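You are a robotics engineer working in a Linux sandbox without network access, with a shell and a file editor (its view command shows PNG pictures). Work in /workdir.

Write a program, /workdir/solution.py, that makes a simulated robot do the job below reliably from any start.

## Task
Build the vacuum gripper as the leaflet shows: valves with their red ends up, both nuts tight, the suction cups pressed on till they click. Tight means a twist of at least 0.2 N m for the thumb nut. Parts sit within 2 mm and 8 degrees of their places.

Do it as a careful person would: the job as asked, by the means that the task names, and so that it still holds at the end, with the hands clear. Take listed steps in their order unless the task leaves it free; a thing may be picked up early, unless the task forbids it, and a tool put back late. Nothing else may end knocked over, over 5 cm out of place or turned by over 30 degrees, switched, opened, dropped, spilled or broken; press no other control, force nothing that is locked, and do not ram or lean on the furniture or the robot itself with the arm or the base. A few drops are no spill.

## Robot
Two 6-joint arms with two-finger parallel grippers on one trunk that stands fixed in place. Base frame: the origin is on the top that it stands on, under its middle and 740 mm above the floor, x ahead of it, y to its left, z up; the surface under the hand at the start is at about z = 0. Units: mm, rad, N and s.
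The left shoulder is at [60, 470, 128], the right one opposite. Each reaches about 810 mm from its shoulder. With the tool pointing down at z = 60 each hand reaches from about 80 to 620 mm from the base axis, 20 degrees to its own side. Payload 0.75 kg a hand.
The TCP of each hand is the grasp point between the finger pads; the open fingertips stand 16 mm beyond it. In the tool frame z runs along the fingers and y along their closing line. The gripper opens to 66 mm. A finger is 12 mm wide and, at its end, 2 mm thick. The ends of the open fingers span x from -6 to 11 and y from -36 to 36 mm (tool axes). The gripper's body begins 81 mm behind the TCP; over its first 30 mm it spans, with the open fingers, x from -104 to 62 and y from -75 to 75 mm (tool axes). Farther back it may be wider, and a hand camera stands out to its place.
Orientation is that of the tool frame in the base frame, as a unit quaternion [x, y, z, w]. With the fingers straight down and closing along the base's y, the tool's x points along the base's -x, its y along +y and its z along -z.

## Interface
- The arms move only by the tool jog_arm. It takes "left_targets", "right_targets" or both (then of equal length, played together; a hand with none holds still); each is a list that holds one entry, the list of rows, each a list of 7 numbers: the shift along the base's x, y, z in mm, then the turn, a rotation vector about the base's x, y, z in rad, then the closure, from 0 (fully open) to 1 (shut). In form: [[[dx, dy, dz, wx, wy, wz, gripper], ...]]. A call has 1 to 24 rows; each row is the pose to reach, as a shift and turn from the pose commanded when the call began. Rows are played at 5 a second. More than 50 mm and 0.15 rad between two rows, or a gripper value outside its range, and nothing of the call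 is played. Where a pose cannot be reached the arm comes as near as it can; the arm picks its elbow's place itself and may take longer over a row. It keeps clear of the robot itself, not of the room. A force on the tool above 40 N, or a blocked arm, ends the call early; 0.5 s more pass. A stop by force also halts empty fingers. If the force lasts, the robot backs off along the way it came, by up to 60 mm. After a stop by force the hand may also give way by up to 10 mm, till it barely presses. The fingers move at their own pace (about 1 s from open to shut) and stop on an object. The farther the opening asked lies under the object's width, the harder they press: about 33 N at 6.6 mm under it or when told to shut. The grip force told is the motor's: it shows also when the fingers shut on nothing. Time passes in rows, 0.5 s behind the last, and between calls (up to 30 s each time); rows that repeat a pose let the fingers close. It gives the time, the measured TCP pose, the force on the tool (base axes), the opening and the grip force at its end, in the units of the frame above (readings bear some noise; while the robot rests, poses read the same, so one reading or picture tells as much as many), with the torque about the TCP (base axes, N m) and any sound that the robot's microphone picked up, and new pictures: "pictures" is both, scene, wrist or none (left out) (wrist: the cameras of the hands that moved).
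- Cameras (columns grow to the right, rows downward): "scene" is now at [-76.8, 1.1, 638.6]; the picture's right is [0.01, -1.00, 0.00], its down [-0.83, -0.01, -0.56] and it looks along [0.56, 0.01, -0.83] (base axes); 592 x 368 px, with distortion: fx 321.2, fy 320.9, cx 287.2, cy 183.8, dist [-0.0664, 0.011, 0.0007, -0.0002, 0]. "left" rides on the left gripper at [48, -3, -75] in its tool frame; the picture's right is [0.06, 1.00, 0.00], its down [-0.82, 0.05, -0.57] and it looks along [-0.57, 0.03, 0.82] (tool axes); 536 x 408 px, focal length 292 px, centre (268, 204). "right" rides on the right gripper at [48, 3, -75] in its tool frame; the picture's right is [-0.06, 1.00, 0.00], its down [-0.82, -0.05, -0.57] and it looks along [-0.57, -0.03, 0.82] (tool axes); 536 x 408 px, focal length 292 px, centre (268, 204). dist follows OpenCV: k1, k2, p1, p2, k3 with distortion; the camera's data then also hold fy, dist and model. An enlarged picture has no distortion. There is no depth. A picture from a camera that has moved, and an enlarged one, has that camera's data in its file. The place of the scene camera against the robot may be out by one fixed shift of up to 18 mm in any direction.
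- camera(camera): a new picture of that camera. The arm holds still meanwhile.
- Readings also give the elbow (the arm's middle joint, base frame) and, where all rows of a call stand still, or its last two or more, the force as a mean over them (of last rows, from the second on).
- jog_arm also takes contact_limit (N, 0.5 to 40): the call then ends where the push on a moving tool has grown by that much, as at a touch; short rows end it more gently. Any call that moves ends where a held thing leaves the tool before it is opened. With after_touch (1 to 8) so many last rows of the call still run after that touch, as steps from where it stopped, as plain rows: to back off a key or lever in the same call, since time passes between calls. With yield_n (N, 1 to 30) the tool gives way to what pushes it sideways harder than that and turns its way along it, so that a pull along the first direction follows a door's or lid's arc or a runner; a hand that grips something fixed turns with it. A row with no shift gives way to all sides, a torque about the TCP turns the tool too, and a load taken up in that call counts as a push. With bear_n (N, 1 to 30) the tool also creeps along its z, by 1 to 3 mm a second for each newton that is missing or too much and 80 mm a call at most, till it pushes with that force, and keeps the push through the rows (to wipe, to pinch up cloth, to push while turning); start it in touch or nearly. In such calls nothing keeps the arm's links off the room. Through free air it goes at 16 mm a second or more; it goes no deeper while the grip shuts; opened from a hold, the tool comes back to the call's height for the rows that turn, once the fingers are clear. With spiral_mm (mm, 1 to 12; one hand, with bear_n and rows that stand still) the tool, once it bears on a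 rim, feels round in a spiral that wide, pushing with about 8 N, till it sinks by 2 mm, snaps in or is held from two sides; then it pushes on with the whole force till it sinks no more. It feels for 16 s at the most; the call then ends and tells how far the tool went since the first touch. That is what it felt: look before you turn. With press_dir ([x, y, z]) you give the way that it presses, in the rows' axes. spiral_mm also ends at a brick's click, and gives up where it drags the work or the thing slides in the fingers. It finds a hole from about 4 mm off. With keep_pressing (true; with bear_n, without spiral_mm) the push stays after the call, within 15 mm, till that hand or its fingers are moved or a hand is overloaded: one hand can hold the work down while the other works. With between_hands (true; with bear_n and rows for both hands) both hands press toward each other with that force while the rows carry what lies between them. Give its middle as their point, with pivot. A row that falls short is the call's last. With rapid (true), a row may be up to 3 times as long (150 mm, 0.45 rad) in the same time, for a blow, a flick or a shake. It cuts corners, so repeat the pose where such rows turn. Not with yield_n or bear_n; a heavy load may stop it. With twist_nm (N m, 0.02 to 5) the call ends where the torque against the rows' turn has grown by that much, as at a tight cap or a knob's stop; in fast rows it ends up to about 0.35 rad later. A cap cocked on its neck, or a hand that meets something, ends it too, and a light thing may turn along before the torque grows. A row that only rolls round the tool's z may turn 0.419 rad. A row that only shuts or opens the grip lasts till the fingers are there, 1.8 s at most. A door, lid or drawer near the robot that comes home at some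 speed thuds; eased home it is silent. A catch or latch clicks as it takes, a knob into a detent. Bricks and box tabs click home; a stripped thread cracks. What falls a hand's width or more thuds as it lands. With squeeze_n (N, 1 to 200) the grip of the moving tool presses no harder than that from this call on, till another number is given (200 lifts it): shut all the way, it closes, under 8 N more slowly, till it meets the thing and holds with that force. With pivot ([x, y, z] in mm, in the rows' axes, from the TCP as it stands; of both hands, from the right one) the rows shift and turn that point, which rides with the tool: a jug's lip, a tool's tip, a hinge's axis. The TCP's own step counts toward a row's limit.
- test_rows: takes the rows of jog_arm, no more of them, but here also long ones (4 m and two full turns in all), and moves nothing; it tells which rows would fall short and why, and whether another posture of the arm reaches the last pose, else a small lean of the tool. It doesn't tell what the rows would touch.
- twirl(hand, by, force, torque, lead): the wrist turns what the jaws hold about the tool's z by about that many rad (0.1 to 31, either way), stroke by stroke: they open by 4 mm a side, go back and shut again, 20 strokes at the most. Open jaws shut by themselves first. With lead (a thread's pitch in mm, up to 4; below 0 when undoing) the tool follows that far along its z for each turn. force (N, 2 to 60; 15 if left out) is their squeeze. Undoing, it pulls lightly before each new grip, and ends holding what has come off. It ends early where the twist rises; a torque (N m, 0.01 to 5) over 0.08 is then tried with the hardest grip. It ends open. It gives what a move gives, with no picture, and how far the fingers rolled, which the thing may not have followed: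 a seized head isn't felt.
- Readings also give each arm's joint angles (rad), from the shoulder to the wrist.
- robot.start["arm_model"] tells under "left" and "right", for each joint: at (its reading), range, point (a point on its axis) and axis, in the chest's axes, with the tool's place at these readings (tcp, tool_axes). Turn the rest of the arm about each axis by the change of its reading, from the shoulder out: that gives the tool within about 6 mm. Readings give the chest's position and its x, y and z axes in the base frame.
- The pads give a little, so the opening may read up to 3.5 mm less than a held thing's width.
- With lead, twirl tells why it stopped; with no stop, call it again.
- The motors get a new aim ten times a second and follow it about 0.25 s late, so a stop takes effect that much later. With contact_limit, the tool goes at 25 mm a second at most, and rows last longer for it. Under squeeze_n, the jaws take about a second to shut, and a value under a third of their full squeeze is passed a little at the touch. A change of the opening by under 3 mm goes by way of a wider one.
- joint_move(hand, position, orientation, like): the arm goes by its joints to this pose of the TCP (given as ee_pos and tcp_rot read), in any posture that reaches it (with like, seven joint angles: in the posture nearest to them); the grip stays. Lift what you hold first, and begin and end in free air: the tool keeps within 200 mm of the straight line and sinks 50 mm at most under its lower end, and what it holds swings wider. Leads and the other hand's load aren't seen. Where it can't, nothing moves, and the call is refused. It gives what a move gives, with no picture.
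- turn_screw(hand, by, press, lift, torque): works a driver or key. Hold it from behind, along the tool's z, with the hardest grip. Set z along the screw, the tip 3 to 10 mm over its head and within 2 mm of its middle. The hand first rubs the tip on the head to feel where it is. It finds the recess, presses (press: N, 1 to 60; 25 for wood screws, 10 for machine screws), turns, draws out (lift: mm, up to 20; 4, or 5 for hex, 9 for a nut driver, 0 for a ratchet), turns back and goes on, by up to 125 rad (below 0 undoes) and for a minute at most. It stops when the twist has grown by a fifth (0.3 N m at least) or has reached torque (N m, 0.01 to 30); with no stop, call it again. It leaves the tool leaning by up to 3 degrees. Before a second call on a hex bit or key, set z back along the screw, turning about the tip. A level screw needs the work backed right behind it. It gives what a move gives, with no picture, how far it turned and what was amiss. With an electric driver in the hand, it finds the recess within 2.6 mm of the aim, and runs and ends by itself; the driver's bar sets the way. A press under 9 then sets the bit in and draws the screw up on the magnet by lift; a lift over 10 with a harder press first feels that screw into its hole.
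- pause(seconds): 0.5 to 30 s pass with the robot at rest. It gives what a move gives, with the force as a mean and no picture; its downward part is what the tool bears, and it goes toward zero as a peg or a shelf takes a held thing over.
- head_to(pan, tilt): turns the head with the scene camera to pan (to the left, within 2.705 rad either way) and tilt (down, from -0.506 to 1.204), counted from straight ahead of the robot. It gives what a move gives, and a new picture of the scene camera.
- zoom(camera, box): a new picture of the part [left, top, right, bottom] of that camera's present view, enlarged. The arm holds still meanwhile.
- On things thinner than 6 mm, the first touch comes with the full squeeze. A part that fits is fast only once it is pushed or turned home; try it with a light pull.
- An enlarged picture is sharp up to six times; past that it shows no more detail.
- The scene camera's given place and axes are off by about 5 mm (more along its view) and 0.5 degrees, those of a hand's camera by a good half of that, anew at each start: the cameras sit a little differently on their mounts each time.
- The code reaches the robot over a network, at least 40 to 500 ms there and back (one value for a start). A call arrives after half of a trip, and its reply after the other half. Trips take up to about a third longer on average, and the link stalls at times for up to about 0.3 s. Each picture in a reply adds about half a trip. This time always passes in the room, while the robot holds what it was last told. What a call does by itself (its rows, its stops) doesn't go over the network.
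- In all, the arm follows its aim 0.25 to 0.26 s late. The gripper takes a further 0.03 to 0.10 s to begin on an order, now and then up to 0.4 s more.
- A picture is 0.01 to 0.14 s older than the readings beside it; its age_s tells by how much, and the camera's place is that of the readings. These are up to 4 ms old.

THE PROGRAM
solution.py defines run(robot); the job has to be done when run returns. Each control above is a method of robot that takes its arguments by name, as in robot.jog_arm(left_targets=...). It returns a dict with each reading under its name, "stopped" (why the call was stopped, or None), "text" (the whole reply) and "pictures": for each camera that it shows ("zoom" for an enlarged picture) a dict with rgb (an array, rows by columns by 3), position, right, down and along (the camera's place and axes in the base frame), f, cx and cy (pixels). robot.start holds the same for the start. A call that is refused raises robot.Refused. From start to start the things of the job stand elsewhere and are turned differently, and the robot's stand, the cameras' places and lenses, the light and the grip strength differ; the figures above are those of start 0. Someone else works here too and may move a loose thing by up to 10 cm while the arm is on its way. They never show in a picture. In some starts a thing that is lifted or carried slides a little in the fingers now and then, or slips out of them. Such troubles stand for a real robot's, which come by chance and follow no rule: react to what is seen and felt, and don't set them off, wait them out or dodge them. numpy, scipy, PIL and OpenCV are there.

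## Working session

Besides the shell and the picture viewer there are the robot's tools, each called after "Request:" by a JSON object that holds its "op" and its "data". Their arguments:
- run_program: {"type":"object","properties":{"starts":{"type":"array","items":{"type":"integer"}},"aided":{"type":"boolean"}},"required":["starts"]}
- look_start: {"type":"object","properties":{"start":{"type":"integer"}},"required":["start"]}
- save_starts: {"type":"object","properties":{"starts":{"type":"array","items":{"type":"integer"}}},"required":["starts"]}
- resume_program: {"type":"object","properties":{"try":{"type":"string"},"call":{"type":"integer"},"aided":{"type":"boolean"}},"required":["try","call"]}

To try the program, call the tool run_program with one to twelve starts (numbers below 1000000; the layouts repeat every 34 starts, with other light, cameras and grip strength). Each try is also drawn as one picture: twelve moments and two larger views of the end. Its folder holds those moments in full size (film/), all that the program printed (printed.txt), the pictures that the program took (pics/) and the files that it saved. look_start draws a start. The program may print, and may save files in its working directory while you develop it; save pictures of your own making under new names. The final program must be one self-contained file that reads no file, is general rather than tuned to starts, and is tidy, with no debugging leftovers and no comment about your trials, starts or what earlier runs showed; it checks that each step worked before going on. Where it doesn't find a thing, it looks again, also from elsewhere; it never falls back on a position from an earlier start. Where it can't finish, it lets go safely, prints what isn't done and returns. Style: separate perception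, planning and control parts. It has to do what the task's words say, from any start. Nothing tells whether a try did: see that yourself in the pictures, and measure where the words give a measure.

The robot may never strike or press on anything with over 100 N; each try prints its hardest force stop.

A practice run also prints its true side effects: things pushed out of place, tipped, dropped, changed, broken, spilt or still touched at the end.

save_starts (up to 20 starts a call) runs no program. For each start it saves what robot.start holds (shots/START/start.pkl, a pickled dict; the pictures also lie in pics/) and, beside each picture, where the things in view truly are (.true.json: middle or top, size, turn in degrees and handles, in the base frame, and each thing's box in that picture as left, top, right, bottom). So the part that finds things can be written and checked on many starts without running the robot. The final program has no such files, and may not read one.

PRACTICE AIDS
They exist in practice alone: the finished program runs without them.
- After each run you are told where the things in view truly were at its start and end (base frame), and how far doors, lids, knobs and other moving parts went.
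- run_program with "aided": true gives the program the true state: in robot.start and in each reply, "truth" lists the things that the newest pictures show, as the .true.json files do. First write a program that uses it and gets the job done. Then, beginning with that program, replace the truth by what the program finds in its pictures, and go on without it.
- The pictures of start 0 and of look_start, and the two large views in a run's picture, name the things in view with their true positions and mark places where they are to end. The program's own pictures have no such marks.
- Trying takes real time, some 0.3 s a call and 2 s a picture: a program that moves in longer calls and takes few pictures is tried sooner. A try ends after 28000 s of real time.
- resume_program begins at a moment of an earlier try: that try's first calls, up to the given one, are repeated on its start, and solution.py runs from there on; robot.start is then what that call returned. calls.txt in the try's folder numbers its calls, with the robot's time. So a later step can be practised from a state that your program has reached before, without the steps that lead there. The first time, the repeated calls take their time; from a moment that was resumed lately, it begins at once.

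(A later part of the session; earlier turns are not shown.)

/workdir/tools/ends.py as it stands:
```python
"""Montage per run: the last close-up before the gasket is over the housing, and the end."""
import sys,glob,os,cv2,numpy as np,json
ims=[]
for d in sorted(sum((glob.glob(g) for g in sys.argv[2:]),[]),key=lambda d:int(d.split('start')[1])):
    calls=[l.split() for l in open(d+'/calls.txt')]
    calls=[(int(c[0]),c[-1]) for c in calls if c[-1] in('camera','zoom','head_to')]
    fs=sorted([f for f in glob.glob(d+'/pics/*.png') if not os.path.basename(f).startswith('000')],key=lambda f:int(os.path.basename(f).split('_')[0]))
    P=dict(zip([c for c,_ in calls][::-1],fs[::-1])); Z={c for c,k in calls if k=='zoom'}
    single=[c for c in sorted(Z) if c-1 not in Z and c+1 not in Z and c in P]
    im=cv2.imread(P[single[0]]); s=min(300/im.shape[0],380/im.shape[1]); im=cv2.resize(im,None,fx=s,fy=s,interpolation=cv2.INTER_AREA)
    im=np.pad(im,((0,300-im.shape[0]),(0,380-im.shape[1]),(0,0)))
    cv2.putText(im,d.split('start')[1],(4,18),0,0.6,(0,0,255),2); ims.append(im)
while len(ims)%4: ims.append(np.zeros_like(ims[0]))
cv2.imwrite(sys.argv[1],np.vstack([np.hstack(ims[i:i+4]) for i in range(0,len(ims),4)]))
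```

```bash
cd /workdir && grep -n -B14 -A4 "SETBACK" runs/037_start29/log.txt | cut -c1-190 | head -40; echo ------; grep -n -B10 -A3 "SETBACK the assembly" runs/037_start102/log.txt | cut -c1-220
```

```text
43- 120.2 #91      lower [ 0.68 -0.23  0.48] [0.2, 0.1, -2.6] 21.7 0
44- 122.4 #94    in seat [ 0.64 -0.23 -0.93 -0.57 -0.11 -0.14] 199 203
45- 122.4 #94    seated True ('cup plate', [-3.4, -3.0, 0.0], 0)
46- 126.5 #99    stand [193.59  96.18] [ 200.29 -256.67    0.91] 273 338
47- 126.5 #99    stand [189.05  95.13] [271.72 285.5   -0.53] 279 304
48- 126.5 #99 survey lar97 lar97 lar97 lar97 sma93 sma92 thu87 thu84 2 5
49- 126.5 #99 FETCH thumb nut right tilt 16 27 7.0 upright [509. -79.  10.] seat [-105.    0.]
50- 132.3 #101    refined [ 0.13 -1.27  0.27] lean 0 101 101 [1.   0.91 0.  ] 0.96
51- 132.3 #101    seen [ 0.13 -1.27  0.27  0.01 -0.    0.  ] upright 0.96
52- 136.2 #105      lower [ 0.12 -0.53 20.57] [0.5, 0.1, 1.8] 40.7 0
53- 137.2 #106      lower [-0.73  0.54  9.61] [-0.1, 0.3, 1.9] 40.7 0
54- 138.2 #107      lower [-0.84  0.    1.38] [1.1, 0.8, 2.3] 40.7 0
55- 143.6 #113    finger force 20.9 0.0
56- 143.6 #113    missed True 0.0 [-0.02 -1.33 -2.19] [ 0.4 -0.2  0.8]
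57: 143.6 #113 SETBACK the fingers don't get hold of the thumb nut []
58- 144.6 #114    sidestep out [ 7.  0. 24.] -5.56
59- 150.8 #120    stand [193.6   96.18] [ 200.29 -256.67    0.9 ] 269 338
60- 150.8 #120    stand [189.08  95.13] [271.71 285.5   -0.51] 276 304
61- 150.8 #120 survey lar97 lar97 lar97 lar97 sma93 sma92 thu85 thu82 2 5
------
42- 157.1 #99 survey cup97 lar97 lar97 lar97 lar96 sma90 sma84 thu91 thu91 2 4
43- 163.8 #101    refined 276 305
44- 163.8 #101 FETCH cup plate left tilt 0 18 7.0 upright [289.  28.  44.] seat [0. 0.]
45- 166.4 #103    refined 222 248
46- 166.4 #103    seen [-0.09  0.17 -0.01  0.31 -0.1   0.26] upright 0.9
47- 172.0 #107      lower [ 0.39 -0.72 18.97] [1.2, 0.1, 1.4] 32.0 0
48- 173.2 #108      lower [ 0.08 -0.59 11.5 ] [0.4, -0.3, 1.0] 32.0 0
49- 174.3 #109      lower [-0.56  0.41  1.31] [0.2, -2.2, 1.2] 32.0 0
50- 176.8 #111    gripped 17.8 [-0.29  0.28 -0.14]
51- 178.3 #113    assembly [-2.09  4.8  -0.01] 0.53 125 371
52: 178.3 #113 SETBACK the assembly isn't where it was []
53- 184.5 #118    stand [ 94.42 191.87] [ 241.02 -229.08    0.5 ] 269 337
54- 184.5 #118    stand [ 94.75 188.92] [268.81 309.4   -0.75] 300 335
55- 184.5 #118 survey lar97 lar97 lar97 lar96 sma90 sma84 thu92 thu91 2 4
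```

```bash
cd /workdir && sed -n 61,72p runs/037_start29/log.txt | cut -c1-190; sed -n 105,116p runs/037_start29/calls.txt | cut -c1-260; sed -n '/def take/,/def deliver/p' src/f_job.py
```

```text
 150.8 #120 survey lar97 lar97 lar97 lar97 sma93 sma92 thu85 thu82 2 5
 150.8 #120 FETCH thumb nut left tilt 24 27 7.0 upright [497.  14.  10.] seat [105.   0.]
 157.2 #122    refined [ 0.67  0.14 -0.07] lean 0 109 109 [1.   0.87 0.  ] 0.95
 157.2 #122    seen [ 0.67  0.14 -0.07 -0.   -0.    0.  ] upright 0.95
 161.7 #126      lower [-1.31 -0.32 22.35] [0.6, -0.4, 2.3] 40.9 0
 162.7 #127      lower [-1.22 -0.41 13.89] [0.9, -1.4, 1.0] 40.9 0
 163.6 #128      lower [0.99 1.02 5.05] [0.3, -0.9, 1.7] 40.9 0
 164.4 #129      lower [ 0.85  0.64 -1.33] [0.5, -1.1, 1.4] 40.9 0
 166.3 #131    finger force 33.2 25.8
 166.3 #131    gripped 25.8 [-1.25 -0.65 -0.14]
 166.3 #131 DELIVER thumb nut bench [390. 125.   0.] lean 0 tool 24 1
 169.8 #133    held thumb nut [-0.61 -0.    0.01] [-0.   -2.23 -0.  ] 66 67 1.04
105 136.2 s jog_arm
106 137.2 s jog_arm
107 138.2 s jog_arm
108 139.1 s jog_arm
109 139.9 s jog_arm
110 140.6 s jog_arm
111 141.4 s jog_arm
112 142.3 s jog_arm
113 143.6 s jog_arm
114 144.6 s jog_arm
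115 147.8 s jog_arm
116 150.8 s jog_arm
    def take(self, arm, plan):
        kind, hold, goal = plan.part.kind, plan.hold, plan.tool
        sidestep = None
        if kind in SMALL_KINDS:
            sidestep, _ = plan_sidestep(plan.open_hand, self.layout.obstacles())
            trace("   sidestep in", sidestep, _) if sidestep is not None else 0
        arm.open_to(hold.width + 2 * plan.gap)
        reached = arm.descend(goal, sidestep, 1.0 if kind is NUT else 1.5)
        x, _, z, _, turn, _ = difference(inverse(arm.tool) @ goal, np.eye(4))
        if not reached or not arm.grip(kind.squeeze, hold.width):
            trace("   missed", reached, arm.opening, difference(arm.tool, goal)[:3], arm.force)
            raise Setback(f"the fingers don't get hold of the {kind.name}")
        trace("   gripped", arm.opening, np.array([x, z, turn * 57]))
        self.layout.loose.remove(plan.part)
        held = pose_of((x, 0, z), (0, turn, 0)) @ inverse(hold.tool)
        arm.load = Load(Part(kind, plan.source), plan.seat, goal, held, hold.width, arm.opening)
        if kind not in SMALL_KINDS:
            arm.rise(30, 8.0)
            self.cell.locate_assembly(self.cell.close_up(), self.layout.assembly[:3, 3])

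    # ---- putting it in its place

    def deliver(self, arm):
```

```bash
cd /workdir && python tools/final.py solution.py && cp solution.py /tmp/final_038.py && rm -rf /tmp/src_038 && cp -r src /tmp/src_038 && diff /tmp/final_035.py solution.py
```

```text
once: []
attrs never read: set()
undefined: set() 2721 lines
2091,2093c2091,2093
<     def roll(self, angle, place, **options):
<         """Rolls the hand fast about its own axis while it makes for a place. That shakes the
<         joints free of their friction. Tells why it was stopped."""
---
>     def roll(self, angle, place, step=0.4, **options):
>         """Rolls the hand about its own axis, by `step` rad a row, while it makes for a place.
>         That shakes the joints free of their friction. Tells why it was stopped."""
2095c2095
<         count = min(int(max(abs(angle) / 0.4, length(shift) / 1.8)) + 1, self.MOST_ROWS)
---
>         count = min(int(max(abs(angle) / step, length(shift) / 1.8)) + 1, self.MOST_ROWS)
2368a2369
>     FREE_RUN = 31.5         # rad that a started nut turns before it comes near the plate
2655c2656,2657
<         """Runs a nut down in fast strokes with a light grip, then pulls it tight."""
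---
>         """Runs a nut down in fast strokes with a light grip, brings it onto the plate in slow
>         ones with the hardest grip, and pulls it tight."""
2657d2658
<         stroke, centre = self.stroke_at(arm, seat), nut_grip(self.layout, seat)
2659a2661
>             stroke, centre = self.stroke_at(arm, seat), nut_grip(self.layout, seat)
2663c2665,2667
<             if not arm.grip(15, NUT.widths[0]):
---
>             free_run = self.FREE_RUN - turned
>             squeeze, step, angle = (15, 0.4, free_run) if free_run > 1 else (200, 0.12, 2.8)
>             if not arm.grip(squeeze, NUT.widths[0]):
2665c2669,2670
<             stopped = arm.roll(stroke.last - arm.joints[5], centre - 2 * UP, twist_nm=0.12)
---
>             stopped = arm.roll(min(angle, stroke.last - arm.joints[5]), centre - 2 * UP, step,
>                                twist_nm=0.12)
```

Request:
{"op": "run_program", "data": {"starts": [32,33,54,55,56,57,58,59,60,61,62,64], "aided": false}}

```text
start 32: the program ran to its end; ended at 876 s after 597 calls; force stops 0; side effects: none; picture: runs/038_start32/film.png
truly, at the start (base frame, mm): gripper housing middle [247.0, 114.0, 24.0], turned -91.0 degrees; check valve middle [76.0, 124.0, 11.0], turned 77.0 degrees; check valve middle [401.0, 520.0, 11.0], turned -91.0 degrees; check valve middle [345.0, 95.0, 11.0], turned 105.0 degrees; check valve middle [386.0, 232.0, 11.0], turned -4.0 degrees; check valve middle [210.0, 259.0, 11.0], turned -8.0 degrees; check valve middle [132.0, 251.0, 11.0], turned 93.0 degrees; filter cartridge middle [410.0, 397.0, 11.0], turned 20.0 degrees; ejector cartridge middle [462.0, 399.0, 11.0], turned -71.0 degrees; fiber gasket middle [253.0, 416.0, 16.0], turned -88.0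 degrees; cup plate middle [134.0, -238.0, 26.0], turned -45.0 degrees; thumb nut middle [295.0, -66.0, 10.0], turned 25.0 degrees; thumb nut middle [442.0, -5.0, 10.0], turned -11.0 degrees; large suction cup middle [415.0, 159.0, 18.0], turned -101.0 degrees; large suction cup middle [573.0, -103.0, 18.0], turned 119.0 degrees; large suction cup middle [121.0, 18.0, 18.0], turned -52.0 degrees
truly, at the end (base frame, mm): gripper housing middle [246.0, 116.0, 24.0], turned -91.0 degrees; fiber gasket middle [236.0, 116.0, 32.0], turned -91.0 degrees; cup plate middle [237.0, 116.0, 45.0], turned 89.0 degrees; thumb nut middle [234.0, 11.0, 49.0], turned 152.0 degrees; thumb nut middle [238.0, 221.0, 49.0], turned -169.0 degrees; large suction cup middle [206.0, 185.0, 60.0], turned -117.0 degrees; large suction cup middle [203.0, 49.0, 60.0], turned 164.0 degrees; large suction cup middle [267.0, 47.0, 60.0], turned -38.0 degrees; large suction cup middle [270.0, 183.0, 60.0], turned -5.0 degrees; small suction cup middle [269.0, 115.0, 58.0], turned -163.0 degrees; small suction cup middle [205.0, 117.0, 58.0], turned 43.0 degrees; gasket rest middle [253.0, 416.0, 7.0], turned -88.0 degrees; plate rest middle [176.0, -200.0, 7.0], turned -78.0 degrees; parts carton middle [637.0, -440.0, 32.0], turned -87.0 degrees; parts bin middle [625.0, -440.0, 38.0], turned -89.0 degrees; leaflet middle [599.0, 181.0, 133.0], turned -88.0 degrees
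A nut is tightened with 0.42 N m.
A nut is tightened with 0.38 N m.
The gripper is built.

start 33: the program ran to its end; ended at 890 s after 638 calls; force stops 0; side effects: none; picture: runs/038_start33/film.png
truly, at the start (base frame, mm): gripper housing middle [287.0, 80.0, 24.0], turned -89.0 degrees; check valve middle [174.0, 221.0, 11.0], turned 171.0 degrees; check valve middle [446.0, 374.0, 11.0], turned 163.0 degrees; check valve middle [426.0, 138.0, 11.0], turned 98.0 degrees; check valve middle [447.0, 181.0, 11.0], turned 118.0 degrees; check valve middle [409.0, 485.0, 11.0], turned -28.0 degrees; check valve middle [540.0, 306.0, 11.0], turned -25.0 degrees; filter cartridge middle [395.0, 212.0, 11.0], turned 172.0 degrees; ejector cartridge middle [477.0, 271.0, 11.0], turned -130.0 degrees; fiber gasket middle [274.0, 345.0, 16.0], turned -90.0 degrees; cup plate middle [161.0, -185.0, 20.0], turned 29.0 degrees; thumb nut middle [419.0, -64.0, 10.0], turned -121.0 degrees; thumb nut middle [421.0, 1.0, 10.0], turned 10.0 degrees; large suction cup middle [485.0, -25.0, 18.0], turned -155.0 degrees; large suction cup middle [367.0, -187.0, 18.0], turned 175.0 degrees; large suction cup middle [464.0, 70.0, 18.0], turned -39.0 degrees
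truly, at the end (base frame, mm): gripper housing middle [288.0, 79.0, 24.0], turned -89.0 degrees; fiber gasket middle [278.0, 79.0, 32.0], turned -89.0 degrees; cup plate middle [278.0, 79.0, 45.0], turned -89.0 degrees; thumb nut middle [279.0, -26.0, 49.0], turned 41.0 degrees; thumb nut middle [276.0, 184.0, 49.0], turned 130.0 degrees; large suction cup middle [309.0, 148.0, 60.0], turned -167.0 degrees; large suction cup middle [247.0, 11.0, 60.0], turned -171.0 degrees; large suction cup middle [245.0, 147.0, 60.0], turned -53.0 degrees; large suction cup middle [311.0, 12.0, 60.0], turned 61.0 degrees; small suction cup middle [246.0, 79.0, 58.0], turned 51.0 degrees; small suction cup middle [310.0, 80.0, 58.0], turned 135.0 degrees; gasket rest middle [274.0, 345.0, 7.0], turned -90.0 degrees; plate rest middle [234.0, -226.0, 7.0], turned -118.0 degrees
Setback: the valve isn't where it was seen
A nut is tightened with 0.30 N m.
A nut is tightened with 0.36 N m.
The gripper is built.

start 54: the program ran to its end; ended at 942 s after 678 calls; force stops 0; side effects: none; picture: runs/038_start54/film.png
truly, at the start (base frame, mm): gripper housing middle [226.0, 50.0, 24.0], turned 13.0 degrees; check valve middle [454.0, 324.0, 11.0], turned 34.0 degrees; check valve middle [441.0, -86.0, 11.0], turned -155.0 degrees; check valve middle [358.0, 195.0, 11.0], turned 102.0 degrees; check valve middle [462.0, 115.0, 11.0], turned -12.0 degrees; check valve middle [416.0, 156.0, 11.0], turned -20.0 degrees; check valve middle [377.0, 507.0, 11.0], turned -39.0 degrees; filter cartridge middle [435.0, 268.0, 11.0], turned 164.0 degrees; ejector cartridge middle [488.0, 165.0, 11.0], turned -116.0 degrees; fiber gasket middle [235.0,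 389.0, 16.0], turned -110.0 degrees; cup plate middle [168.0, -294.0, 23.0], turned -173.0 degrees; thumb nut middle [404.0, 220.0, 10.0], turned 2.0 degrees; thumb nut middle [371.0, -114.0, 10.0], turned 6.0 degrees; large suction cup middle [450.0, 59.0, 18.0], turned -77.0 degrees; large suction cup middle [337.0, -260.0, 18.0], turned -100.0 degrees; large suction cup middle [489.0, -229.0, 18.0], turned 35.0 degrees
truly, at the end (base frame, mm): gripper housing middle [223.0, 48.0, 24.0], turned 13.0 degrees; fiber gasket middle [226.0, 37.0, 32.0], turned -167.0 degrees; cup plate middle [225.0, 37.0, 45.0], turned 13.0 degrees; thumb nut middle [328.0, 62.0, 49.0], turned 113.0 degrees; thumb nut middle [123.0, 14.0, 49.0], turned 127.0 degrees; large suction cup middle [298.0, 21.0, 60.0], turned -93.0 degrees; large suction cup middle [151.0, 53.0, 60.0], turned -57.0 degrees; large suction cup middle [166.0, -10.0, 60.0], turned 79.0 degrees; large suction cup middle [284.0, 84.0, 60.0], turned -125.0 degrees; small suction cup middle [232.0, 6.0, 58.0], turned 71.0 degrees; small suction cup middle [218.0, 68.0, 58.0], turned -84.0 degrees; gasket rest middle [235.0, 389.0, 7.0], turned -110.0 degrees; plate rest middle [237.0, -230.0, 7.0], turned -93.0 degrees
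A nut is tightened with 0.33 N m.
A nut is tightened with 0.33 N m.
The gripper is built.

start 55: the program ran to its end; ended at 769 s after 577 calls; force stops 0; side effects: none; picture: runs/038_start55/film.png
truly, at the start (base frame, mm): gripper housing middle [249.0, 63.0, 24.0], turned 4.0 degrees; check valve middle [540.0, 178.0, 11.0], turned 61.0 degrees; check valve middle [489.0, 325.0, 11.0], turned -76.0 degrees; check valve middle [479.0, 399.0, 11.0], turned 153.0 degrees; check valve middle [305.0, 178.0, 11.0], turned -153.0 degrees; check valve middle [367.0, 445.0, 11.0], turned -10.0 degrees; check valve middle [460.0, 515.0, 11.0], turned -126.0 degrees; filter cartridge middle [437.0, 421.0, 11.0], turned -73.0 degrees; ejector cartridge middle [437.0, 158.0, 11.0], turned 148.0 degrees; fiber gasket middle [265.0, 382.0, 16.0], turned -89.0 degrees; cup plate middle [284.0, -377.0, 24.0], turned -69.0 degrees; thumb nut middle [353.0, 193.0, 10.0], turned -27.0 degrees; thumb nut middle [407.0, 222.0, 10.0], turned 67.0 degrees; large suction cup middle [489.0, -80.0, 18.0], turned -56.0 degrees; large suction cup middle [341.0, -87.0, 18.0], turned -160.0 degrees; large suction cup middle [519.0, 14.0, 18.0], turned -85.0 degrees
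truly, at the end (base frame, mm): gripper housing middle [248.0, 63.0, 24.0], turned 3.0 degrees; fiber gasket middle [249.0, 54.0, 32.0], turned -177.0 degrees; cup plate middle [248.0, 54.0, 45.0], turned 3.0 degrees; thumb nut middle [354.0, 59.0, 49.0], turned 91.0 degrees; thumb nut middle [144.0, 47.0, 49.0], turned 167.0 degrees; large suction cup middle [182.0, 18.0, 60.0], turned -28.0 degrees; large suction cup middle [318.0, 25.0, 60.0], turned -142.0 degrees; large suction cup middle [314.0, 89.0, 60.0], turned -91.0 degrees; large suction cup middle [179.0, 82.0, 60.0], turned -118.0 degrees; small suction cup middle [250.0, 22.0, 58.0], turned 7.0 degrees; small suction cup middle [247.0, 85.0, 58.0], turned -91.0 degrees; gasket rest middle [265.0, 382.0, 7.0], turned -89.0 degrees; plate rest middle [214.0, -281.0, 7.0], turned -90.0 degrees
A nut is tightened with 0.37 N m.
A nut is tightened with 0.36 N m.
The gripper is built.

start 56: the program ran to its end; ended at 896 s after 730 calls; force stops 0; side effects: none; picture: runs/038_start56/film.png
truly, at the start (base frame, mm): gripper housing middle [194.0, 26.0, 24.0], turned -162.0 degrees; check valve middle [415.0, 34.0, 11.0], turned -82.0 degrees; check valve middle [109.0, 252.0, 11.0], turned -3.0 degrees; check valve middle [176.0, 310.0, 11.0], turned 172.0 degrees; check valve middle [485.0, 418.0, 11.0], turned -18.0 degrees; check valve middle [480.0, 50.0, 11.0], turned -76.0 degrees; check valve middle [431.0, 259.0, 11.0], turned 123.0 degrees; filter cartridge middle [385.0, 275.0, 11.0], turned 16.0 degrees; ejector cartridge middle [115.0, 206.0, 11.0], turned -160.0 degrees; fiber gasket middle [285.0, 345.0, 16.0], turned -90.0 degrees; cup plate middle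 [97.0, -220.0, 24.0], turned -92.0 degrees; thumb nut middle [494.0, 6.0, 10.0], turned -84.0 degrees; thumb nut middle [440.0, 102.0, 10.0], turned 103.0 degrees; large suction cup middle [389.0, -296.0, 18.0], turned -174.0 degrees; large suction cup middle [347.0, 181.0, 18.0], turned 138.0 degrees; large suction cup middle [412.0, -55.0, 18.0], turned 174.0 degrees
truly, at the end (base frame, mm): gripper housing middle [195.0, 27.0, 24.0], turned -163.0 degrees; fiber gasket middle [191.0, 38.0, 32.0], turned -163.0 degrees; cup plate middle [191.0, 38.0, 45.0], turned -163.0 degrees; thumb nut middle [91.0, 6.0, 49.0], turned 10.0 degrees; thumb nut middle [292.0, 68.0, 49.0], turned -133.0 degrees; large suction cup middle [136.0, -13.0, 60.0], turned -113.0 degrees; large suction cup middle [247.0, 88.0, 60.0], turned 110.0 degrees; large suction cup middle [117.0, 48.0, 60.0], turned -154.0 degrees; large suction cup middle [266.0, 27.0, 60.0], turned 12.0 degrees; small suction cup middle [182.0, 68.0, 58.0], turned -9.0 degrees; small suction cup middle [201.0, 7.0, 58.0], turned -124.0 degrees; gasket rest middle [285.0, 345.0, 7.0], turned -90.0 degrees; plate rest middle [165.0, -206.0, 7.0], turned -98.0 degrees
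Setback: the cup plate isn't in its place
Setback: the assembly isn't where it was
A nut is tightened with 0.30 N m.
A nut is tightened with 0.31 N m.
The gripper is built.

start 57: the program ran to its end; ended at 808 s after 624 calls; force stops 0; side effects: none; picture: runs/038_start57/film.png
truly, at the start (base frame, mm): gripper housing middle [236.0, 69.0, 24.0], turned 58.0 degrees; check valve middle [394.0, 319.0, 11.0], turned 105.0 degrees; check valve middle [414.0, 429.0, 11.0], turned -88.0 degrees; check valve middle [378.0, 505.0, 11.0], turned -10.0 degrees; check valve middle [490.0, 400.0, 11.0], turned 141.0 degrees; check valve middle [448.0, 275.0, 11.0], turned 163.0 degrees; check valve middle [438.0, 35.0, 11.0], turned -67.0 degrees; filter cartridge middle [425.0, 380.0, 11.0], turned 33.0 degrees; ejector cartridge middle [485.0, 337.0, 11.0], turned 139.0 degrees; fiber gasket middle [253.0, 363.0, 16.0], turned -109.0 degrees; cup plate middle [177.0, -225.0, 25.0], turned 101.0 degrees; thumb nut middle [365.0, -155.0, 10.0], turned 14.0 degrees; thumb nut middle [457.0, 130.0, 10.0], turned -94.0 degrees; large suction cup middle [470.0, -117.0, 18.0], turned -152.0 degrees; large suction cup middle [400.0, -88.0, 18.0], turned 92.0 degrees; large suction cup middle [358.0, -281.0, 18.0], turned 107.0 degrees
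truly, at the end (base frame, mm): gripper housing middle [237.0, 70.0, 24.0], turned 59.0 degrees; fiber gasket middle [246.0, 64.0, 32.0], turned -121.0 degrees; cup plate middle [246.0, 65.0, 45.0], turned 59.0 degrees; thumb nut middle [191.0, -25.0, 49.0], turned 178.0 degrees; thumb nut middle [300.0, 154.0, 49.0], turned 32.0 degrees; large suction cup middle [254.0, 140.0, 60.0], turned -124.0 degrees; large suction cup middle [308.0, 107.0, 60.0], turned 105.0 degrees; large suction cup middle [238.0, -10.0, 60.0], turned 135.0 degrees; large suction cup middle [183.0, 23.0, 60.0], turned -53.0 degrees; small suction cup middle [273.0, 48.0, 58.0], turned 102.0 degrees; small suction cup middle [218.0, 81.0, 58.0], turned 45.0 degrees; gasket rest middle [253.0, 363.0, 7.0], turned -109.0 degrees; plate rest middle [231.0, -219.0, 7.0], turned -87.0 degrees
Setback: the cup plate isn't in its place
Setback: the assembly isn't where it was
A nut is tightened with 0.30 N m.
A nut is tightened with 0.33 N m.
The gripper is built.

start 58: the program ran to its end; ended at 834 s after 657 calls; force stops 0; side effects: none; picture: runs/038_start58/film.png
truly, at the start (base frame, mm): gripper housing middle [288.0, 56.0, 24.0], turned -91.0 degrees; check valve middle [190.0, 10.0, 11.0], turned -120.0 degrees; check valve middle [451.0, 94.0, 11.0], turned 146.0 degrees; check valve middle [374.0, 230.0, 11.0], turned 128.0 degrees; check valve middle [149.0, 159.0, 11.0], turned -53.0 degrees; check valve middle [414.0, 447.0, 11.0], turned 167.0 degrees; check valve middle [413.0, 70.0, 11.0], turned -9.0 degrees; filter cartridge middle [391.0, 349.0, 11.0], turned -64.0 degrees; ejector cartridge middle [382.0, 398.0, 11.0], turned -117.0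 degrees; fiber gasket middle [280.0, 341.0, 16.0], turned -89.0 degrees; cup plate middle [210.0, -248.0, 26.0], turned 72.0 degrees; thumb nut middle [425.0, 163.0, 10.0], turned -98.0 degrees; thumb nut middle [425.0, 18.0, 10.0], turned 0.0 degrees; large suction cup middle [509.0, -117.0, 18.0], turned 21.0 degrees; large suction cup middle [551.0, -303.0, 18.0], turned 44.0 degrees; large suction cup middle [438.0, -319.0, 18.0], turned 178.0 degrees
truly, at the end (base frame, mm): gripper housing middle [288.0, 57.0, 24.0], turned -91.0 degrees; fiber gasket middle [278.0, 58.0, 32.0], turned -91.0 degrees; cup plate middle [278.0, 58.0, 45.0], turned -90.0 degrees; thumb nut middle [279.0, 162.0, 49.0], turned 35.0 degrees; thumb nut middle [277.0, -48.0, 49.0], turned 96.0 degrees; large suction cup middle [246.0, 126.0, 60.0], turned 65.0 degrees; large suction cup middle [246.0, -10.0, 60.0], turned 89.0 degrees; large suction cup middle [310.0, 126.0, 60.0], turned -73.0 degrees; large suction cup middle [310.0, -10.0, 60.0], turned 24.0 degrees; small suction cup middle [246.0, 58.0, 58.0], turned -142.0 degrees; small suction cup middle [310.0, 58.0, 58.0], turned 147.0 degrees; gasket rest middle [280.0, 341.0, 7.0], turned -89.0 degrees; plate rest middle [263.0, -248.0, 7.0], turned -95.0 degrees
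A nut is tightened with 0.32 N m.
A nut is tightened with 0.42 N m.
The gripper is built.

start 59: the program ran to its end; ended at 899 s after 608 calls; force stops 0; side effects: none; picture: runs/038_start59/film.png
truly, at the start (base frame, mm): gripper housing middle [194.0, -52.0, 24.0], turned -128.0 degrees; check valve middle [198.0, 144.0, 11.0], turned 154.0 degrees; check valve middle [122.0, 220.0, 11.0], turned -47.0 degrees; check valve middle [410.0, 132.0, 11.0], turned 127.0 degrees; check valve middle [351.0, -151.0, 11.0], turned 82.0 degrees; check valve middle [396.0, -35.0, 11.0], turned -128.0 degrees; check valve middle [389.0, 168.0, 11.0], turned -104.0 degrees; filter cartridge middle [480.0, 311.0, 11.0], turned -95.0 degrees; ejector cartridge middle [423.0, 273.0, 11.0], turned 134.0 degrees; fiber gasket middle [295.0, 288.0, 16.0], turned -88.0 degrees; cup plate middle [237.0, -404.0, 26.0], turned -93.0 degrees; thumb nut middle [496.0, -10.0, 10.0], turned -80.0 degrees; thumb nut middle [418.0, 69.0, 10.0], turned -157.0 degrees; large suction cup middle [472.0, -215.0, 18.0], turned 27.0 degrees; large suction cup middle [476.0, -128.0, 18.0], turned 90.0 degrees; large suction cup middle [542.0, -364.0, 18.0], turned -28.0 degrees
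truly, at the end (base frame, mm): gripper housing middle [195.0, -52.0, 24.0], turned -128.0 degrees; fiber gasket middle [187.0, -47.0, 32.0], turned -128.0 degrees; cup plate middle [187.0, -47.0, 45.0], turned 52.0 degrees; thumb nut middle [122.0, -129.0, 49.0], turned 99.0 degrees; thumb nut middle [252.0, 37.0, 49.0], turned -35.0 degrees; large suction cup middle [204.0, 27.0, 60.0], turned 64.0 degrees; large suction cup middle [120.0, -80.0, 60.0], turned 126.0 degrees; large suction cup middle [170.0, -120.0, 60.0], turned 39.0 degrees; large suction cup middle [254.0, -13.0, 60.0], turned -105.0 degrees; small suction cup middle [162.0, -27.0, 58.0], turned 102.0 degrees; small suction cup middle [212.0, -66.0, 58.0], turned 116.0 degrees; plate rest middle [287.0, -377.0, 7.0], turned -106.0 degrees; gasket rest middle [295.0, 288.0, 7.0], turned -88.0 degrees
A nut is tightened with 0.32 N m.
A nut is tightened with 0.34 N m.
The gripper is built.

start 60: the program ran to its end; ended at 888 s after 706 calls; force stops 0; side effects: none; picture: runs/038_start60/film.png
truly, at the start (base frame, mm): gripper housing middle [290.0, 60.0, 24.0], turned -90.0 degrees; check valve middle [391.0, 424.0, 11.0], turned -45.0 degrees; check valve middle [493.0, 37.0, 11.0], turned -3.0 degrees; check valve middle [280.0, 208.0, 11.0], turned 60.0 degrees; check valve middle [397.0, 245.0, 11.0], turned -83.0 degrees; check valve middle [496.0, 364.0, 11.0], turned 6.0 degrees; check valve middle [133.0, 81.0, 11.0], turned 100.0 degrees; filter cartridge middle [491.0, 201.0, 11.0], turned -19.0 degrees; ejector cartridge middle [402.0, 144.0, 11.0], turned -90.0 degrees; fiber gasket middle [276.0, 376.0, 16.0], turned -87.0 degrees; cup plate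 middle [158.0, -208.0, 21.0], turned -150.0 degrees; thumb nut middle [457.0, 104.0, 10.0], turned 34.0 degrees; thumb nut middle [170.0, 175.0, 10.0], turned 45.0 degrees; large suction cup middle [431.0, -332.0, 18.0], turned 34.0 degrees; large suction cup middle [498.0, -45.0, 18.0], turned 153.0 degrees; large suction cup middle [590.0, -231.0, 18.0], turned 118.0 degrees
truly, at the end (base frame, mm): gripper housing middle [280.0, 52.0, 24.0], turned -95.0 degrees; fiber gasket middle [270.0, 52.0, 32.0], turned -95.0 degrees; cup plate middle [270.0, 52.0, 45.0], turned 85.0 degrees; thumb nut middle [278.0, 157.0, 49.0], turned 163.0 degrees; thumb nut middle [261.0, -52.0, 49.0], turned 139.0 degrees; large suction cup middle [232.0, -13.0, 60.0], turned 89.0 degrees; large suction cup middle [243.0, 122.0, 60.0], turned 178.0 degrees; large suction cup middle [296.0, -19.0, 60.0], turned 159.0 degrees; large suction cup middle [307.0, 117.0, 60.0], turned -14.0 degrees; small suction cup middle [238.0, 54.0, 58.0], turned 46.0 degrees; small suction cup middle [302.0, 49.0, 58.0], turned 119.0 degrees; gasket rest middle [276.0, 376.0, 7.0], turned -87.0 degrees; plate rest middle [268.0, -242.0, 7.0], turned -81.0 degrees
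A nut is tightened with 0.31 N m.
Setback: the thumb nut isn't in its place
A nut is tightened with 0.35 N m.
Setback: the thumb nut isn't in its place
A nut is tightened with 0.32 N m.
A nut is tightened with 0.36 N m.
The gripper is built.

start 61: the program ran to its end; ended at 885 s after 628 calls; force stops 0; side effects: none; picture: runs/038_start61/film.png
truly, at the start (base frame, mm): gripper housing middle [233.0, -102.0, 24.0], turned 4.0 degrees; check valve middle [487.0, 70.0, 11.0], turned -19.0 degrees; check valve middle [377.0, 21.0, 11.0], turned 5.0 degrees; check valve middle [308.0, 398.0, 11.0], turned 127.0 degrees; check valve middle [400.0, 78.0, 11.0], turned 21.0 degrees; check valve middle [465.0, -6.0, 11.0], turned -88.0 degrees; check valve middle [517.0, 176.0, 11.0], turned -20.0 degrees; filter cartridge middle [454.0, 216.0, 11.0], turned -66.0 degrees; ejector cartridge middle [411.0, 383.0, 11.0], turned 150.0 degrees; fiber gasket middle [251.0, 132.0, 16.0], turned -103.0 degrees; cup plate middle [179.0, -300.0, 17.0], turned 157.0 degrees; thumb nut middle [517.0, 299.0, 10.0], turned 112.0 degrees; thumb nut middle [417.0, -47.0, 10.0], turned 76.0 degrees; large suction cup middle [438.0, -137.0, 18.0], turned 89.0 degrees; large suction cup middle [425.0, -242.0, 18.0], turned 97.0 degrees; large suction cup middle [499.0, -287.0, 18.0], turned -22.0 degrees
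truly, at the end (base frame, mm): gripper housing middle [231.0, -103.0, 24.0], turned 4.0 degrees; fiber gasket middle [231.0, -113.0, 32.0], turned -176.0 degrees; cup plate middle [231.0, -113.0, 45.0], turned -176.0 degrees; thumb nut middle [336.0, -105.0, 49.0], turned 172.0 degrees; thumb nut middle [127.0, -121.0, 49.0], turned -62.0 degrees; large suction cup middle [165.0, -150.0, 60.0], turned 123.0 degrees; large suction cup middle [301.0, -140.0, 60.0], turned 131.0 degrees; large suction cup middle [160.0, -86.0, 60.0], turned -3.0 degrees; large suction cup middle [296.0, -76.0, 60.0], turned 115.0 degrees; small suction cup middle [228.0, -81.0, 58.0], turned -107.0 degrees; small suction cup middle [233.0, -145.0, 58.0], turned -28.0 degrees; plate rest middle [240.0, -312.0, 7.0], turned -120.0 degrees; gasket rest middle [251.0, 132.0, 7.0], turned -103.0 degrees
A nut is tightened with 0.31 N m.
A nut is tightened with 0.32 N m.
The gripper is built.

start 62: the program ran to its end; ended at 874 s after 643 calls; force stops 0; side effects: none; picture: runs/038_start62/film.png
truly, at the start (base frame, mm): gripper housing middle [185.0, -98.0, 24.0], turned -105.0 degrees; check valve middle [505.0, 195.0, 11.0], turned -79.0 degrees; check valve middle [353.0, 95.0, 11.0], turned -122.0 degrees; check valve middle [251.0, 144.0, 11.0], turned -169.0 degrees; check valve middle [597.0, 206.0, 11.0], turned -160.0 degrees; check valve middle [318.0, 300.0, 11.0], turned 84.0 degrees; check valve middle [458.0, 289.0, 11.0], turned -128.0 degrees; filter cartridge middle [334.0, 180.0, 11.0], turned 83.0 degrees; ejector cartridge middle [433.0, 44.0, 11.0], turned 93.0 degrees; fiber gasket middle [104.0, 212.0, 16.0], turned -104.0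 degrees; cup plate middle [257.0, -390.0, 26.0], turned -97.0 degrees; thumb nut middle [347.0, -32.0, 10.0], turned 73.0 degrees; thumb nut middle [485.0, -349.0, 10.0], turned -159.0 degrees; large suction cup middle [453.0, -233.0, 18.0], turned -2.0 degrees; large suction cup middle [438.0, -60.0, 18.0], turned -75.0 degrees; large suction cup middle [21.0, -212.0, 18.0], turned 52.0 degrees
truly, at the end (base frame, mm): gripper housing middle [185.0, -99.0, 24.0], turned -105.0 degrees; check valve middle [189.0, -170.0, 17.0], turned -153.0 degrees; check valve middle [224.0, -39.0, 17.0], turned 85.0 degrees; check valve middle [144.0, -88.0, 17.0], turned -143.0 degrees; filter cartridge middle [185.0, -60.0, 17.0], turned 1.0 degrees; ejector cartridge middle [165.0, -134.0, 17.0], turned 75.0 degrees; fiber gasket middle [176.0, -97.0, 32.0], turned -105.0 degrees; cup plate middle [176.0, -97.0, 45.0], turned -105.0 degrees; thumb nut middle [203.0, 5.0, 49.0], turned -130.0 degrees; thumb nut middle [148.0, -198.0, 49.0], turned 55.0 degrees; large suction cup middle [163.0, -23.0, 60.0], turned 27.0 degrees; large suction cup middle [190.0, -171.0, 60.0], turned -45.0 degrees; large suction cup middle [224.0, -39.0, 60.0], turned 22.0 degrees; large suction cup middle [128.0, -154.0, 60.0], turned 163.0 degrees; small suction cup middle [207.0, -105.0, 58.0], turned 144.0 degrees; small suction cup middle [145.0, -89.0, 58.0], turned 156.0 degrees
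Setback: the left arm was stopped: stopped in row 1 (left hand): the held thing left the tool; the commanded pose is now the measured one
Setback: the filter has slipped out of the left hand
A nut is tightened with 0.31 N m.
A nut is tightened with 0.38 N m.
Setback: the right arm was stopped: stopped in row 10 (right hand): the held thing left the tool; the commanded pose is now the measured one
Setback: the large cup has slipped out of the right hand
The gripper is built.

start 64: the program ran to its end; ended at 768 s after 607 calls; force stops 0; side effects: none; picture: runs/038_start64/film.png
truly, at the start (base frame, mm): gripper housing middle [258.0, -51.0, 24.0], turned -101.0 degrees; check valve middle [443.0, 248.0, 11.0], turned 104.0 degrees; check valve middle [412.0, -72.0, 11.0], turned -34.0 degrees; check valve middle [383.0, 70.0, 11.0], turned -60.0 degrees; check valve middle [472.0, -50.0, 11.0], turned 68.0 degrees; check valve middle [525.0, 389.0, 11.0], turned -129.0 degrees; check valve middle [494.0, 308.0, 11.0], turned 125.0 degrees; filter cartridge middle [448.0, 172.0, 11.0], turned -51.0 degrees; ejector cartridge middle [430.0, 62.0, 11.0], turned 122.0 degrees; fiber gasket middle [322.0, 220.0, 16.0], turned -88.0 degrees; cup plate middle [245.0, -351.0, 26.0], turned -88.0 degrees; thumb nut middle [489.0, 247.0, 10.0], turned -133.0 degrees; thumb nut middle [510.0, -273.0, 10.0], turned 53.0 degrees; large suction cup middle [469.0, -361.0, 18.0], turned 97.0 degrees; large suction cup middle [402.0, -376.0, 18.0], turned 138.0 degrees; large suction cup middle [411.0, -202.0, 18.0], turned -94.0 degrees
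truly, at the end (base frame, mm): gripper housing middle [258.0, -52.0, 24.0], turned -102.0 degrees; fiber gasket middle [249.0, -50.0, 32.0], turned -102.0 degrees; cup plate middle [249.0, -50.0, 45.0], turned -101.0 degrees; thumb nut middle [269.0, 53.0, 49.0], turned 1.0 degrees; thumb nut middle [227.0, -152.0, 49.0], turned -174.0 degrees; large suction cup middle [293.0, 10.0, 60.0], turned 145.0 degrees; large suction cup middle [204.0, -110.0, 60.0], turned -173.0 degrees; large suction cup middle [266.0, -123.0, 60.0], turned -91.0 degrees; large suction cup middle [231.0, 23.0, 60.0], turned -146.0 degrees; small suction cup middle [280.0, -56.0, 58.0], turned 103.0 degrees; small suction cup middle [217.0, -43.0, 58.0], turned -151.0 degrees; plate rest middle [245.0, -351.0, 7.0], turned -88.0 degrees; gasket rest middle [322.0, 220.0, 7.0], turned -88.0 degrees
A nut is tightened with 0.41 N m.
A nut is tightened with 0.31 N m.
The gripper is built.
```

```bash
cd /workdir; python tools/ends.py v/a.png 'runs/038*'; ls runs/038_start60 runs/038_start60/pics | head -30; ls runs/038_start60/pics | wc -l; grep -n "def shows_seated" -A45 src/c2_finding.py
```

```text
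runs/038_start60:
calls.txt
film
film.png
pics
printed.txt
solution.py

runs/038_start60/pics:
000_left.json
000_left.png
000_right.json
000_right.png
000_scene.json
000_scene.png
001_scene.json
001_scene.png
005_zoom.json
005_zoom.png
006_zoom.json
006_zoom.png
007_zoom.json
007_zoom.png
008_zoom.json
008_zoom.png
010_left.json
010_left.png
013_left.json
013_left.png
015_left.json
206
536:def shows_seated(picture, seat, layout):
537-    """Whether the picture shows a part in its seat."""
538-    if picture is None:
539-        return False
540-    kind, pose = seat.kind, layout.assembly @ seat.pose
541-    found, fit = fit_part(picture, kind, pose, (2, 2, 2, 0.02, 0.02, 0.02), 7,
542-                          among=layout.bodies() if kind in SMALL_KINDS else ())
543-    miss = difference(found, pose)
544-    trace("   in seat", miss * [1, 1, 1, 57, 57, 57], fit.matched, fit.visible)
545-    show("seated " + kind.name, picture, (kind.shape, fit.view))
546-    return (fit.share > 0.55 and fit.matched > 15 and length(miss[:2]) < 4 and abs(miss[2]) < 3.5
547-            and length(miss[3:5]) < (0.1 if kind in SMALL_KINDS else 0.03))
```

View /workdir/v/a.png

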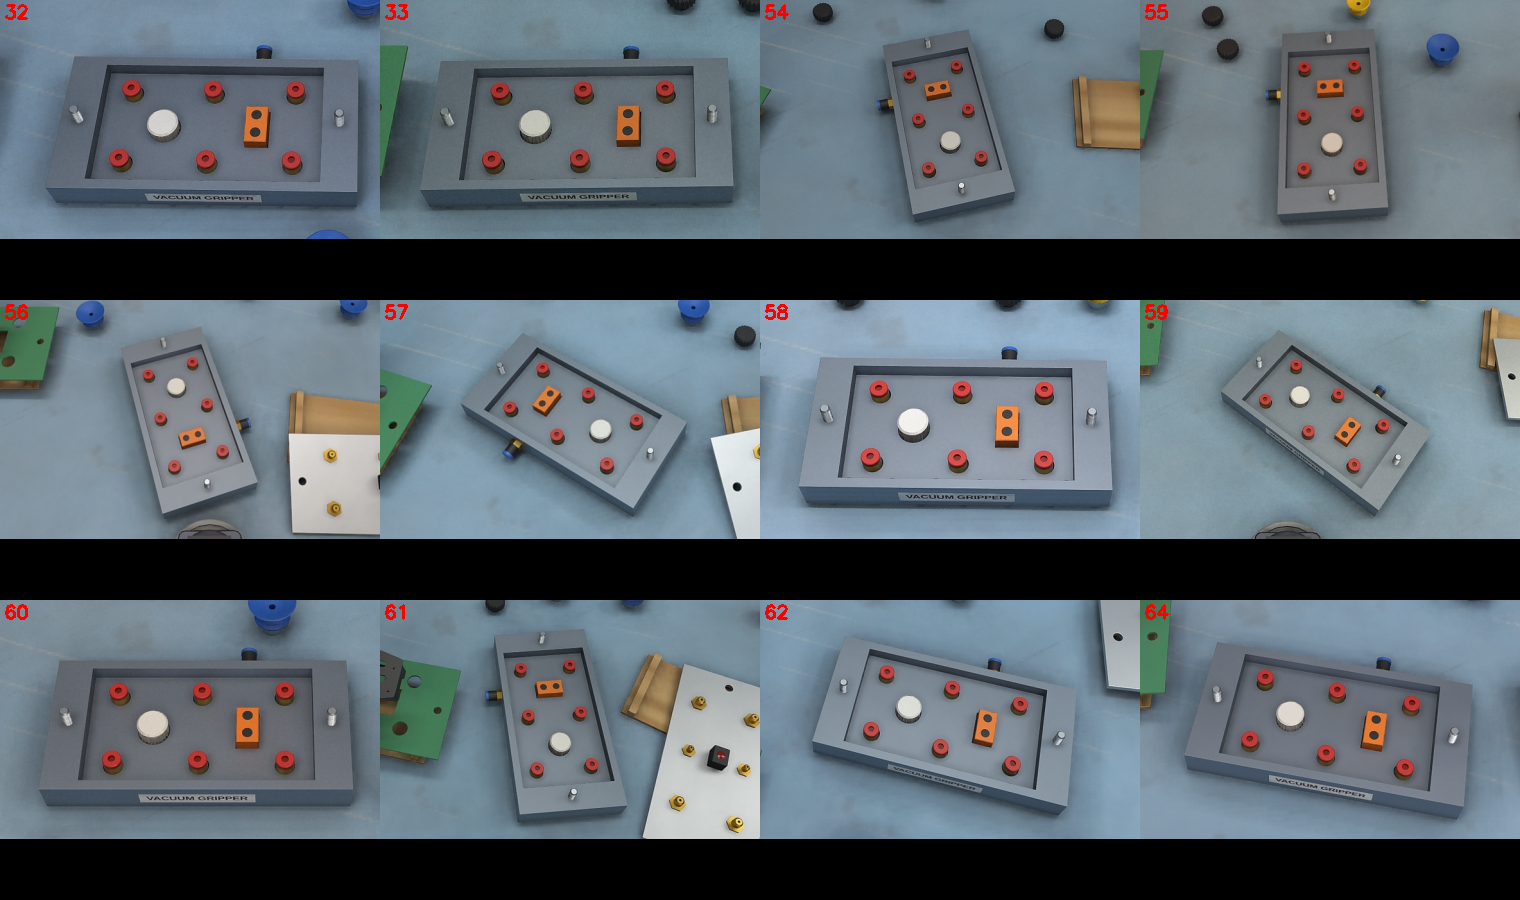

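```bash
cd /workdir && for s in 56 57 60; do echo "== $s"; ls runs/038_start$s/pics/*.png | sed 's/.*\///; s/.png//' | tr '\n' ' '; echo; done; cat runs/038_start60/printed.txt; ls tools
```

```text
== 56
000_left 000_right 000_scene 001_scene 005_zoom 006_zoom 007_zoom 008_zoom 010_left 013_left 015_left 018_left 020_left 024_right 027_right 029_right 032_right 034_right 037_zoom 038_zoom 039_zoom 040_zoom 043_left 057_left 070_left 073_left 086_left 097_left 100_left 113_left 121_left 124_left 140_left 150_left 153_left 165_left 178_left 180_left 192_left 204_left 207_left 219_left 231_left 234_left 246_left 256_left 259_left 271_zoom 274_left 279_zoom 280_zoom 288_zoom 292_right 294_right 306_zoom 310_right 314_zoom 320_zoom 329_zoom 331_zoom 332_zoom 333_zoom 334_zoom 336_left 339_right 352_zoom 355_zoom 356_zoom 357_zoom 358_zoom 362_right 368_zoom 374_zoom 387_zoom 389_zoom 390_zoom 391_zoom 392_zoom 394_left 410_left 420_left 433_left 492_left 494_left 507_left 628_left 632_right 642_right 655_right 657_right 669_right 681_right 684_left 695_left 705_left 708_right 719_right 731_right 733_right 746_right 756_right 758_right 769_right 782_right 
== 57
000_left 000_right 000_scene 001_scene 005_zoom 006_zoom 007_zoom 008_zoom 010_left 013_left 015_left 018_left 020_left 024_right 027_right 029_right 032_right 034_right 037_zoom 038_zoom 039_zoom 040_zoom 043_left 057_left 069_left 072_left 087_left 096_left 100_left 114_left 116_left 125_left 128_left 140_left 152_left 155_left 167_left 181_left 183_left 195_left 205_left 207_left 219_left 232_left 234_left 246_left 259_left 261_left 273_zoom 275_left 280_zoom 281_zoom 290_zoom 293_right 295_right 307_zoom 309_right 313_zoom 319_zoom 328_zoom 330_zoom 331_zoom 332_zoom 333_zoom 335_left 338_left 350_zoom 352_zoom 353_zoom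 354_zoom 355_zoom 358_left 364_zoom 367_zoom 379_zoom 383_zoom 384_zoom 385_zoom 386_zoom 388_left 402_left 454_left 457_right 470_right 530_right 533_right 544_right 555_right 557_right 570_right 581_right 583_right 595_right 605_right 607_right 618_right 627_right 629_right 643_right 650_right 652_right 663_right 674_right 
== 60
000_left 000_right 000_scene 001_scene 005_zoom 006_zoom 007_zoom 008_zoom 010_left 013_left 015_left 018_left 020_left 024_right 027_right 029_right 032_right 034_right 037_zoom 038_zoom 039_zoom 040_zoom 043_left 056_left 068_left 071_left 088_left 100_left 102_left 118_left 127_left 130_left 142_left 154_left 157_left 172_left 183_left 185_left 197_left 209_left 212_left 223_left 231_left 233_left 245_left 257_left 259_left 271_zoom 273_left 279_zoom 284_zoom 293_zoom 297_right 310_zoom 313_right 316_zoom 322_zoom 335_zoom 339_zoom 340_zoom 341_zoom 342_zoom 344_left 356_left 423_left 426_right 428_zoom 429_zoom 430_zoom 431_zoom 434_right 436_right 464_right 467_right 469_zoom 470_zoom 471_zoom 472_zoom 474_right 476_right 503_right 516_right 521_left 536_left 596_left 599_right 610_right 622_right 625_left 638_left 649_left 652_right 666_right 679_right 681_right 693_right 705_right 707_right 721_right 732_right 734_right 745_right 757_right 
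A nut is tightened with 0.31 N m.
Setback: the thumb nut isn't in its place
A nut is tightened with 0.35 N m.
Setback: the thumb nut isn't in its place
A nut is tightened with 0.32 N m.
A nut is tightened with 0.36 N m.
The gripper is built.
colours.py
d1.py
d2.py
d3.py
dev.py
dims.py
dims2.py
ed.py
ends.py
exp_cups.py
exp_drop.py
exp_full.py
exp_gasket_plate.py
exp_inserts.py
exp_lib.py
exp_res.py
exp_weak.py
final.py
geo.py
harness.py
heldset.py
kin.py
lg.sh
mc.py
mc2.py
mc3.py
mont.py
nutthr.py
off.py
plan_all.py
presses.py
sight.py
strokes.py
strokes2.py
surv.py
t1.py
t2.py
t3.py
t4.py
t5.py
tight.py
```

```bash
cd /workdir && cat > tools/sheet.py <<'E'
import sys,cv2,glob,numpy as np
out,cols,w=sys.argv[1],int(sys.argv[2]),int(sys.argv[3]); ims=[]
for a in sys.argv[4:]:
    run,calls=a.split(':')
    for c in calls.split(','):
        f=glob.glob(f'runs/{run}/pics/{int(c):03d}_*.png')[0]
        im=cv2.imread(f); s=min(w/im.shape[1],w*0.76/im.shape[0]); im=cv2.resize(im,None,fx=s,fy=s,interpolation=cv2.INTER_AREA)
        t=np.zeros((int(w*0.76)+1,w,3),np.uint8); t[:im.shape[0],:im.shape[1]]=im[:t.shape[0],:w]
        cv2.putText(t,run.split('start')[1]+' '+f.split('/')[-1][:-4],(4,18),0,0.55,(0,0,255),2); ims.append(t)
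while len(ims)%cols: ims.append(np.zeros_like(ims[0]))
cv2.imwrite(out,np.vstack([np.hstack(ims[i:i+cols]) for i in range(0,len(ims),cols)]))
E
python tools/sheet.py v/a.png 4 400 038_start56:320,329,352,368,374,387 038_start57:319,328,350,364,367,379; python tools/sheet.py v/b.png 4 400 038_start60:356,423,426,434,436,464,467,474,476,503,516,596
```

```text
(no output)
```

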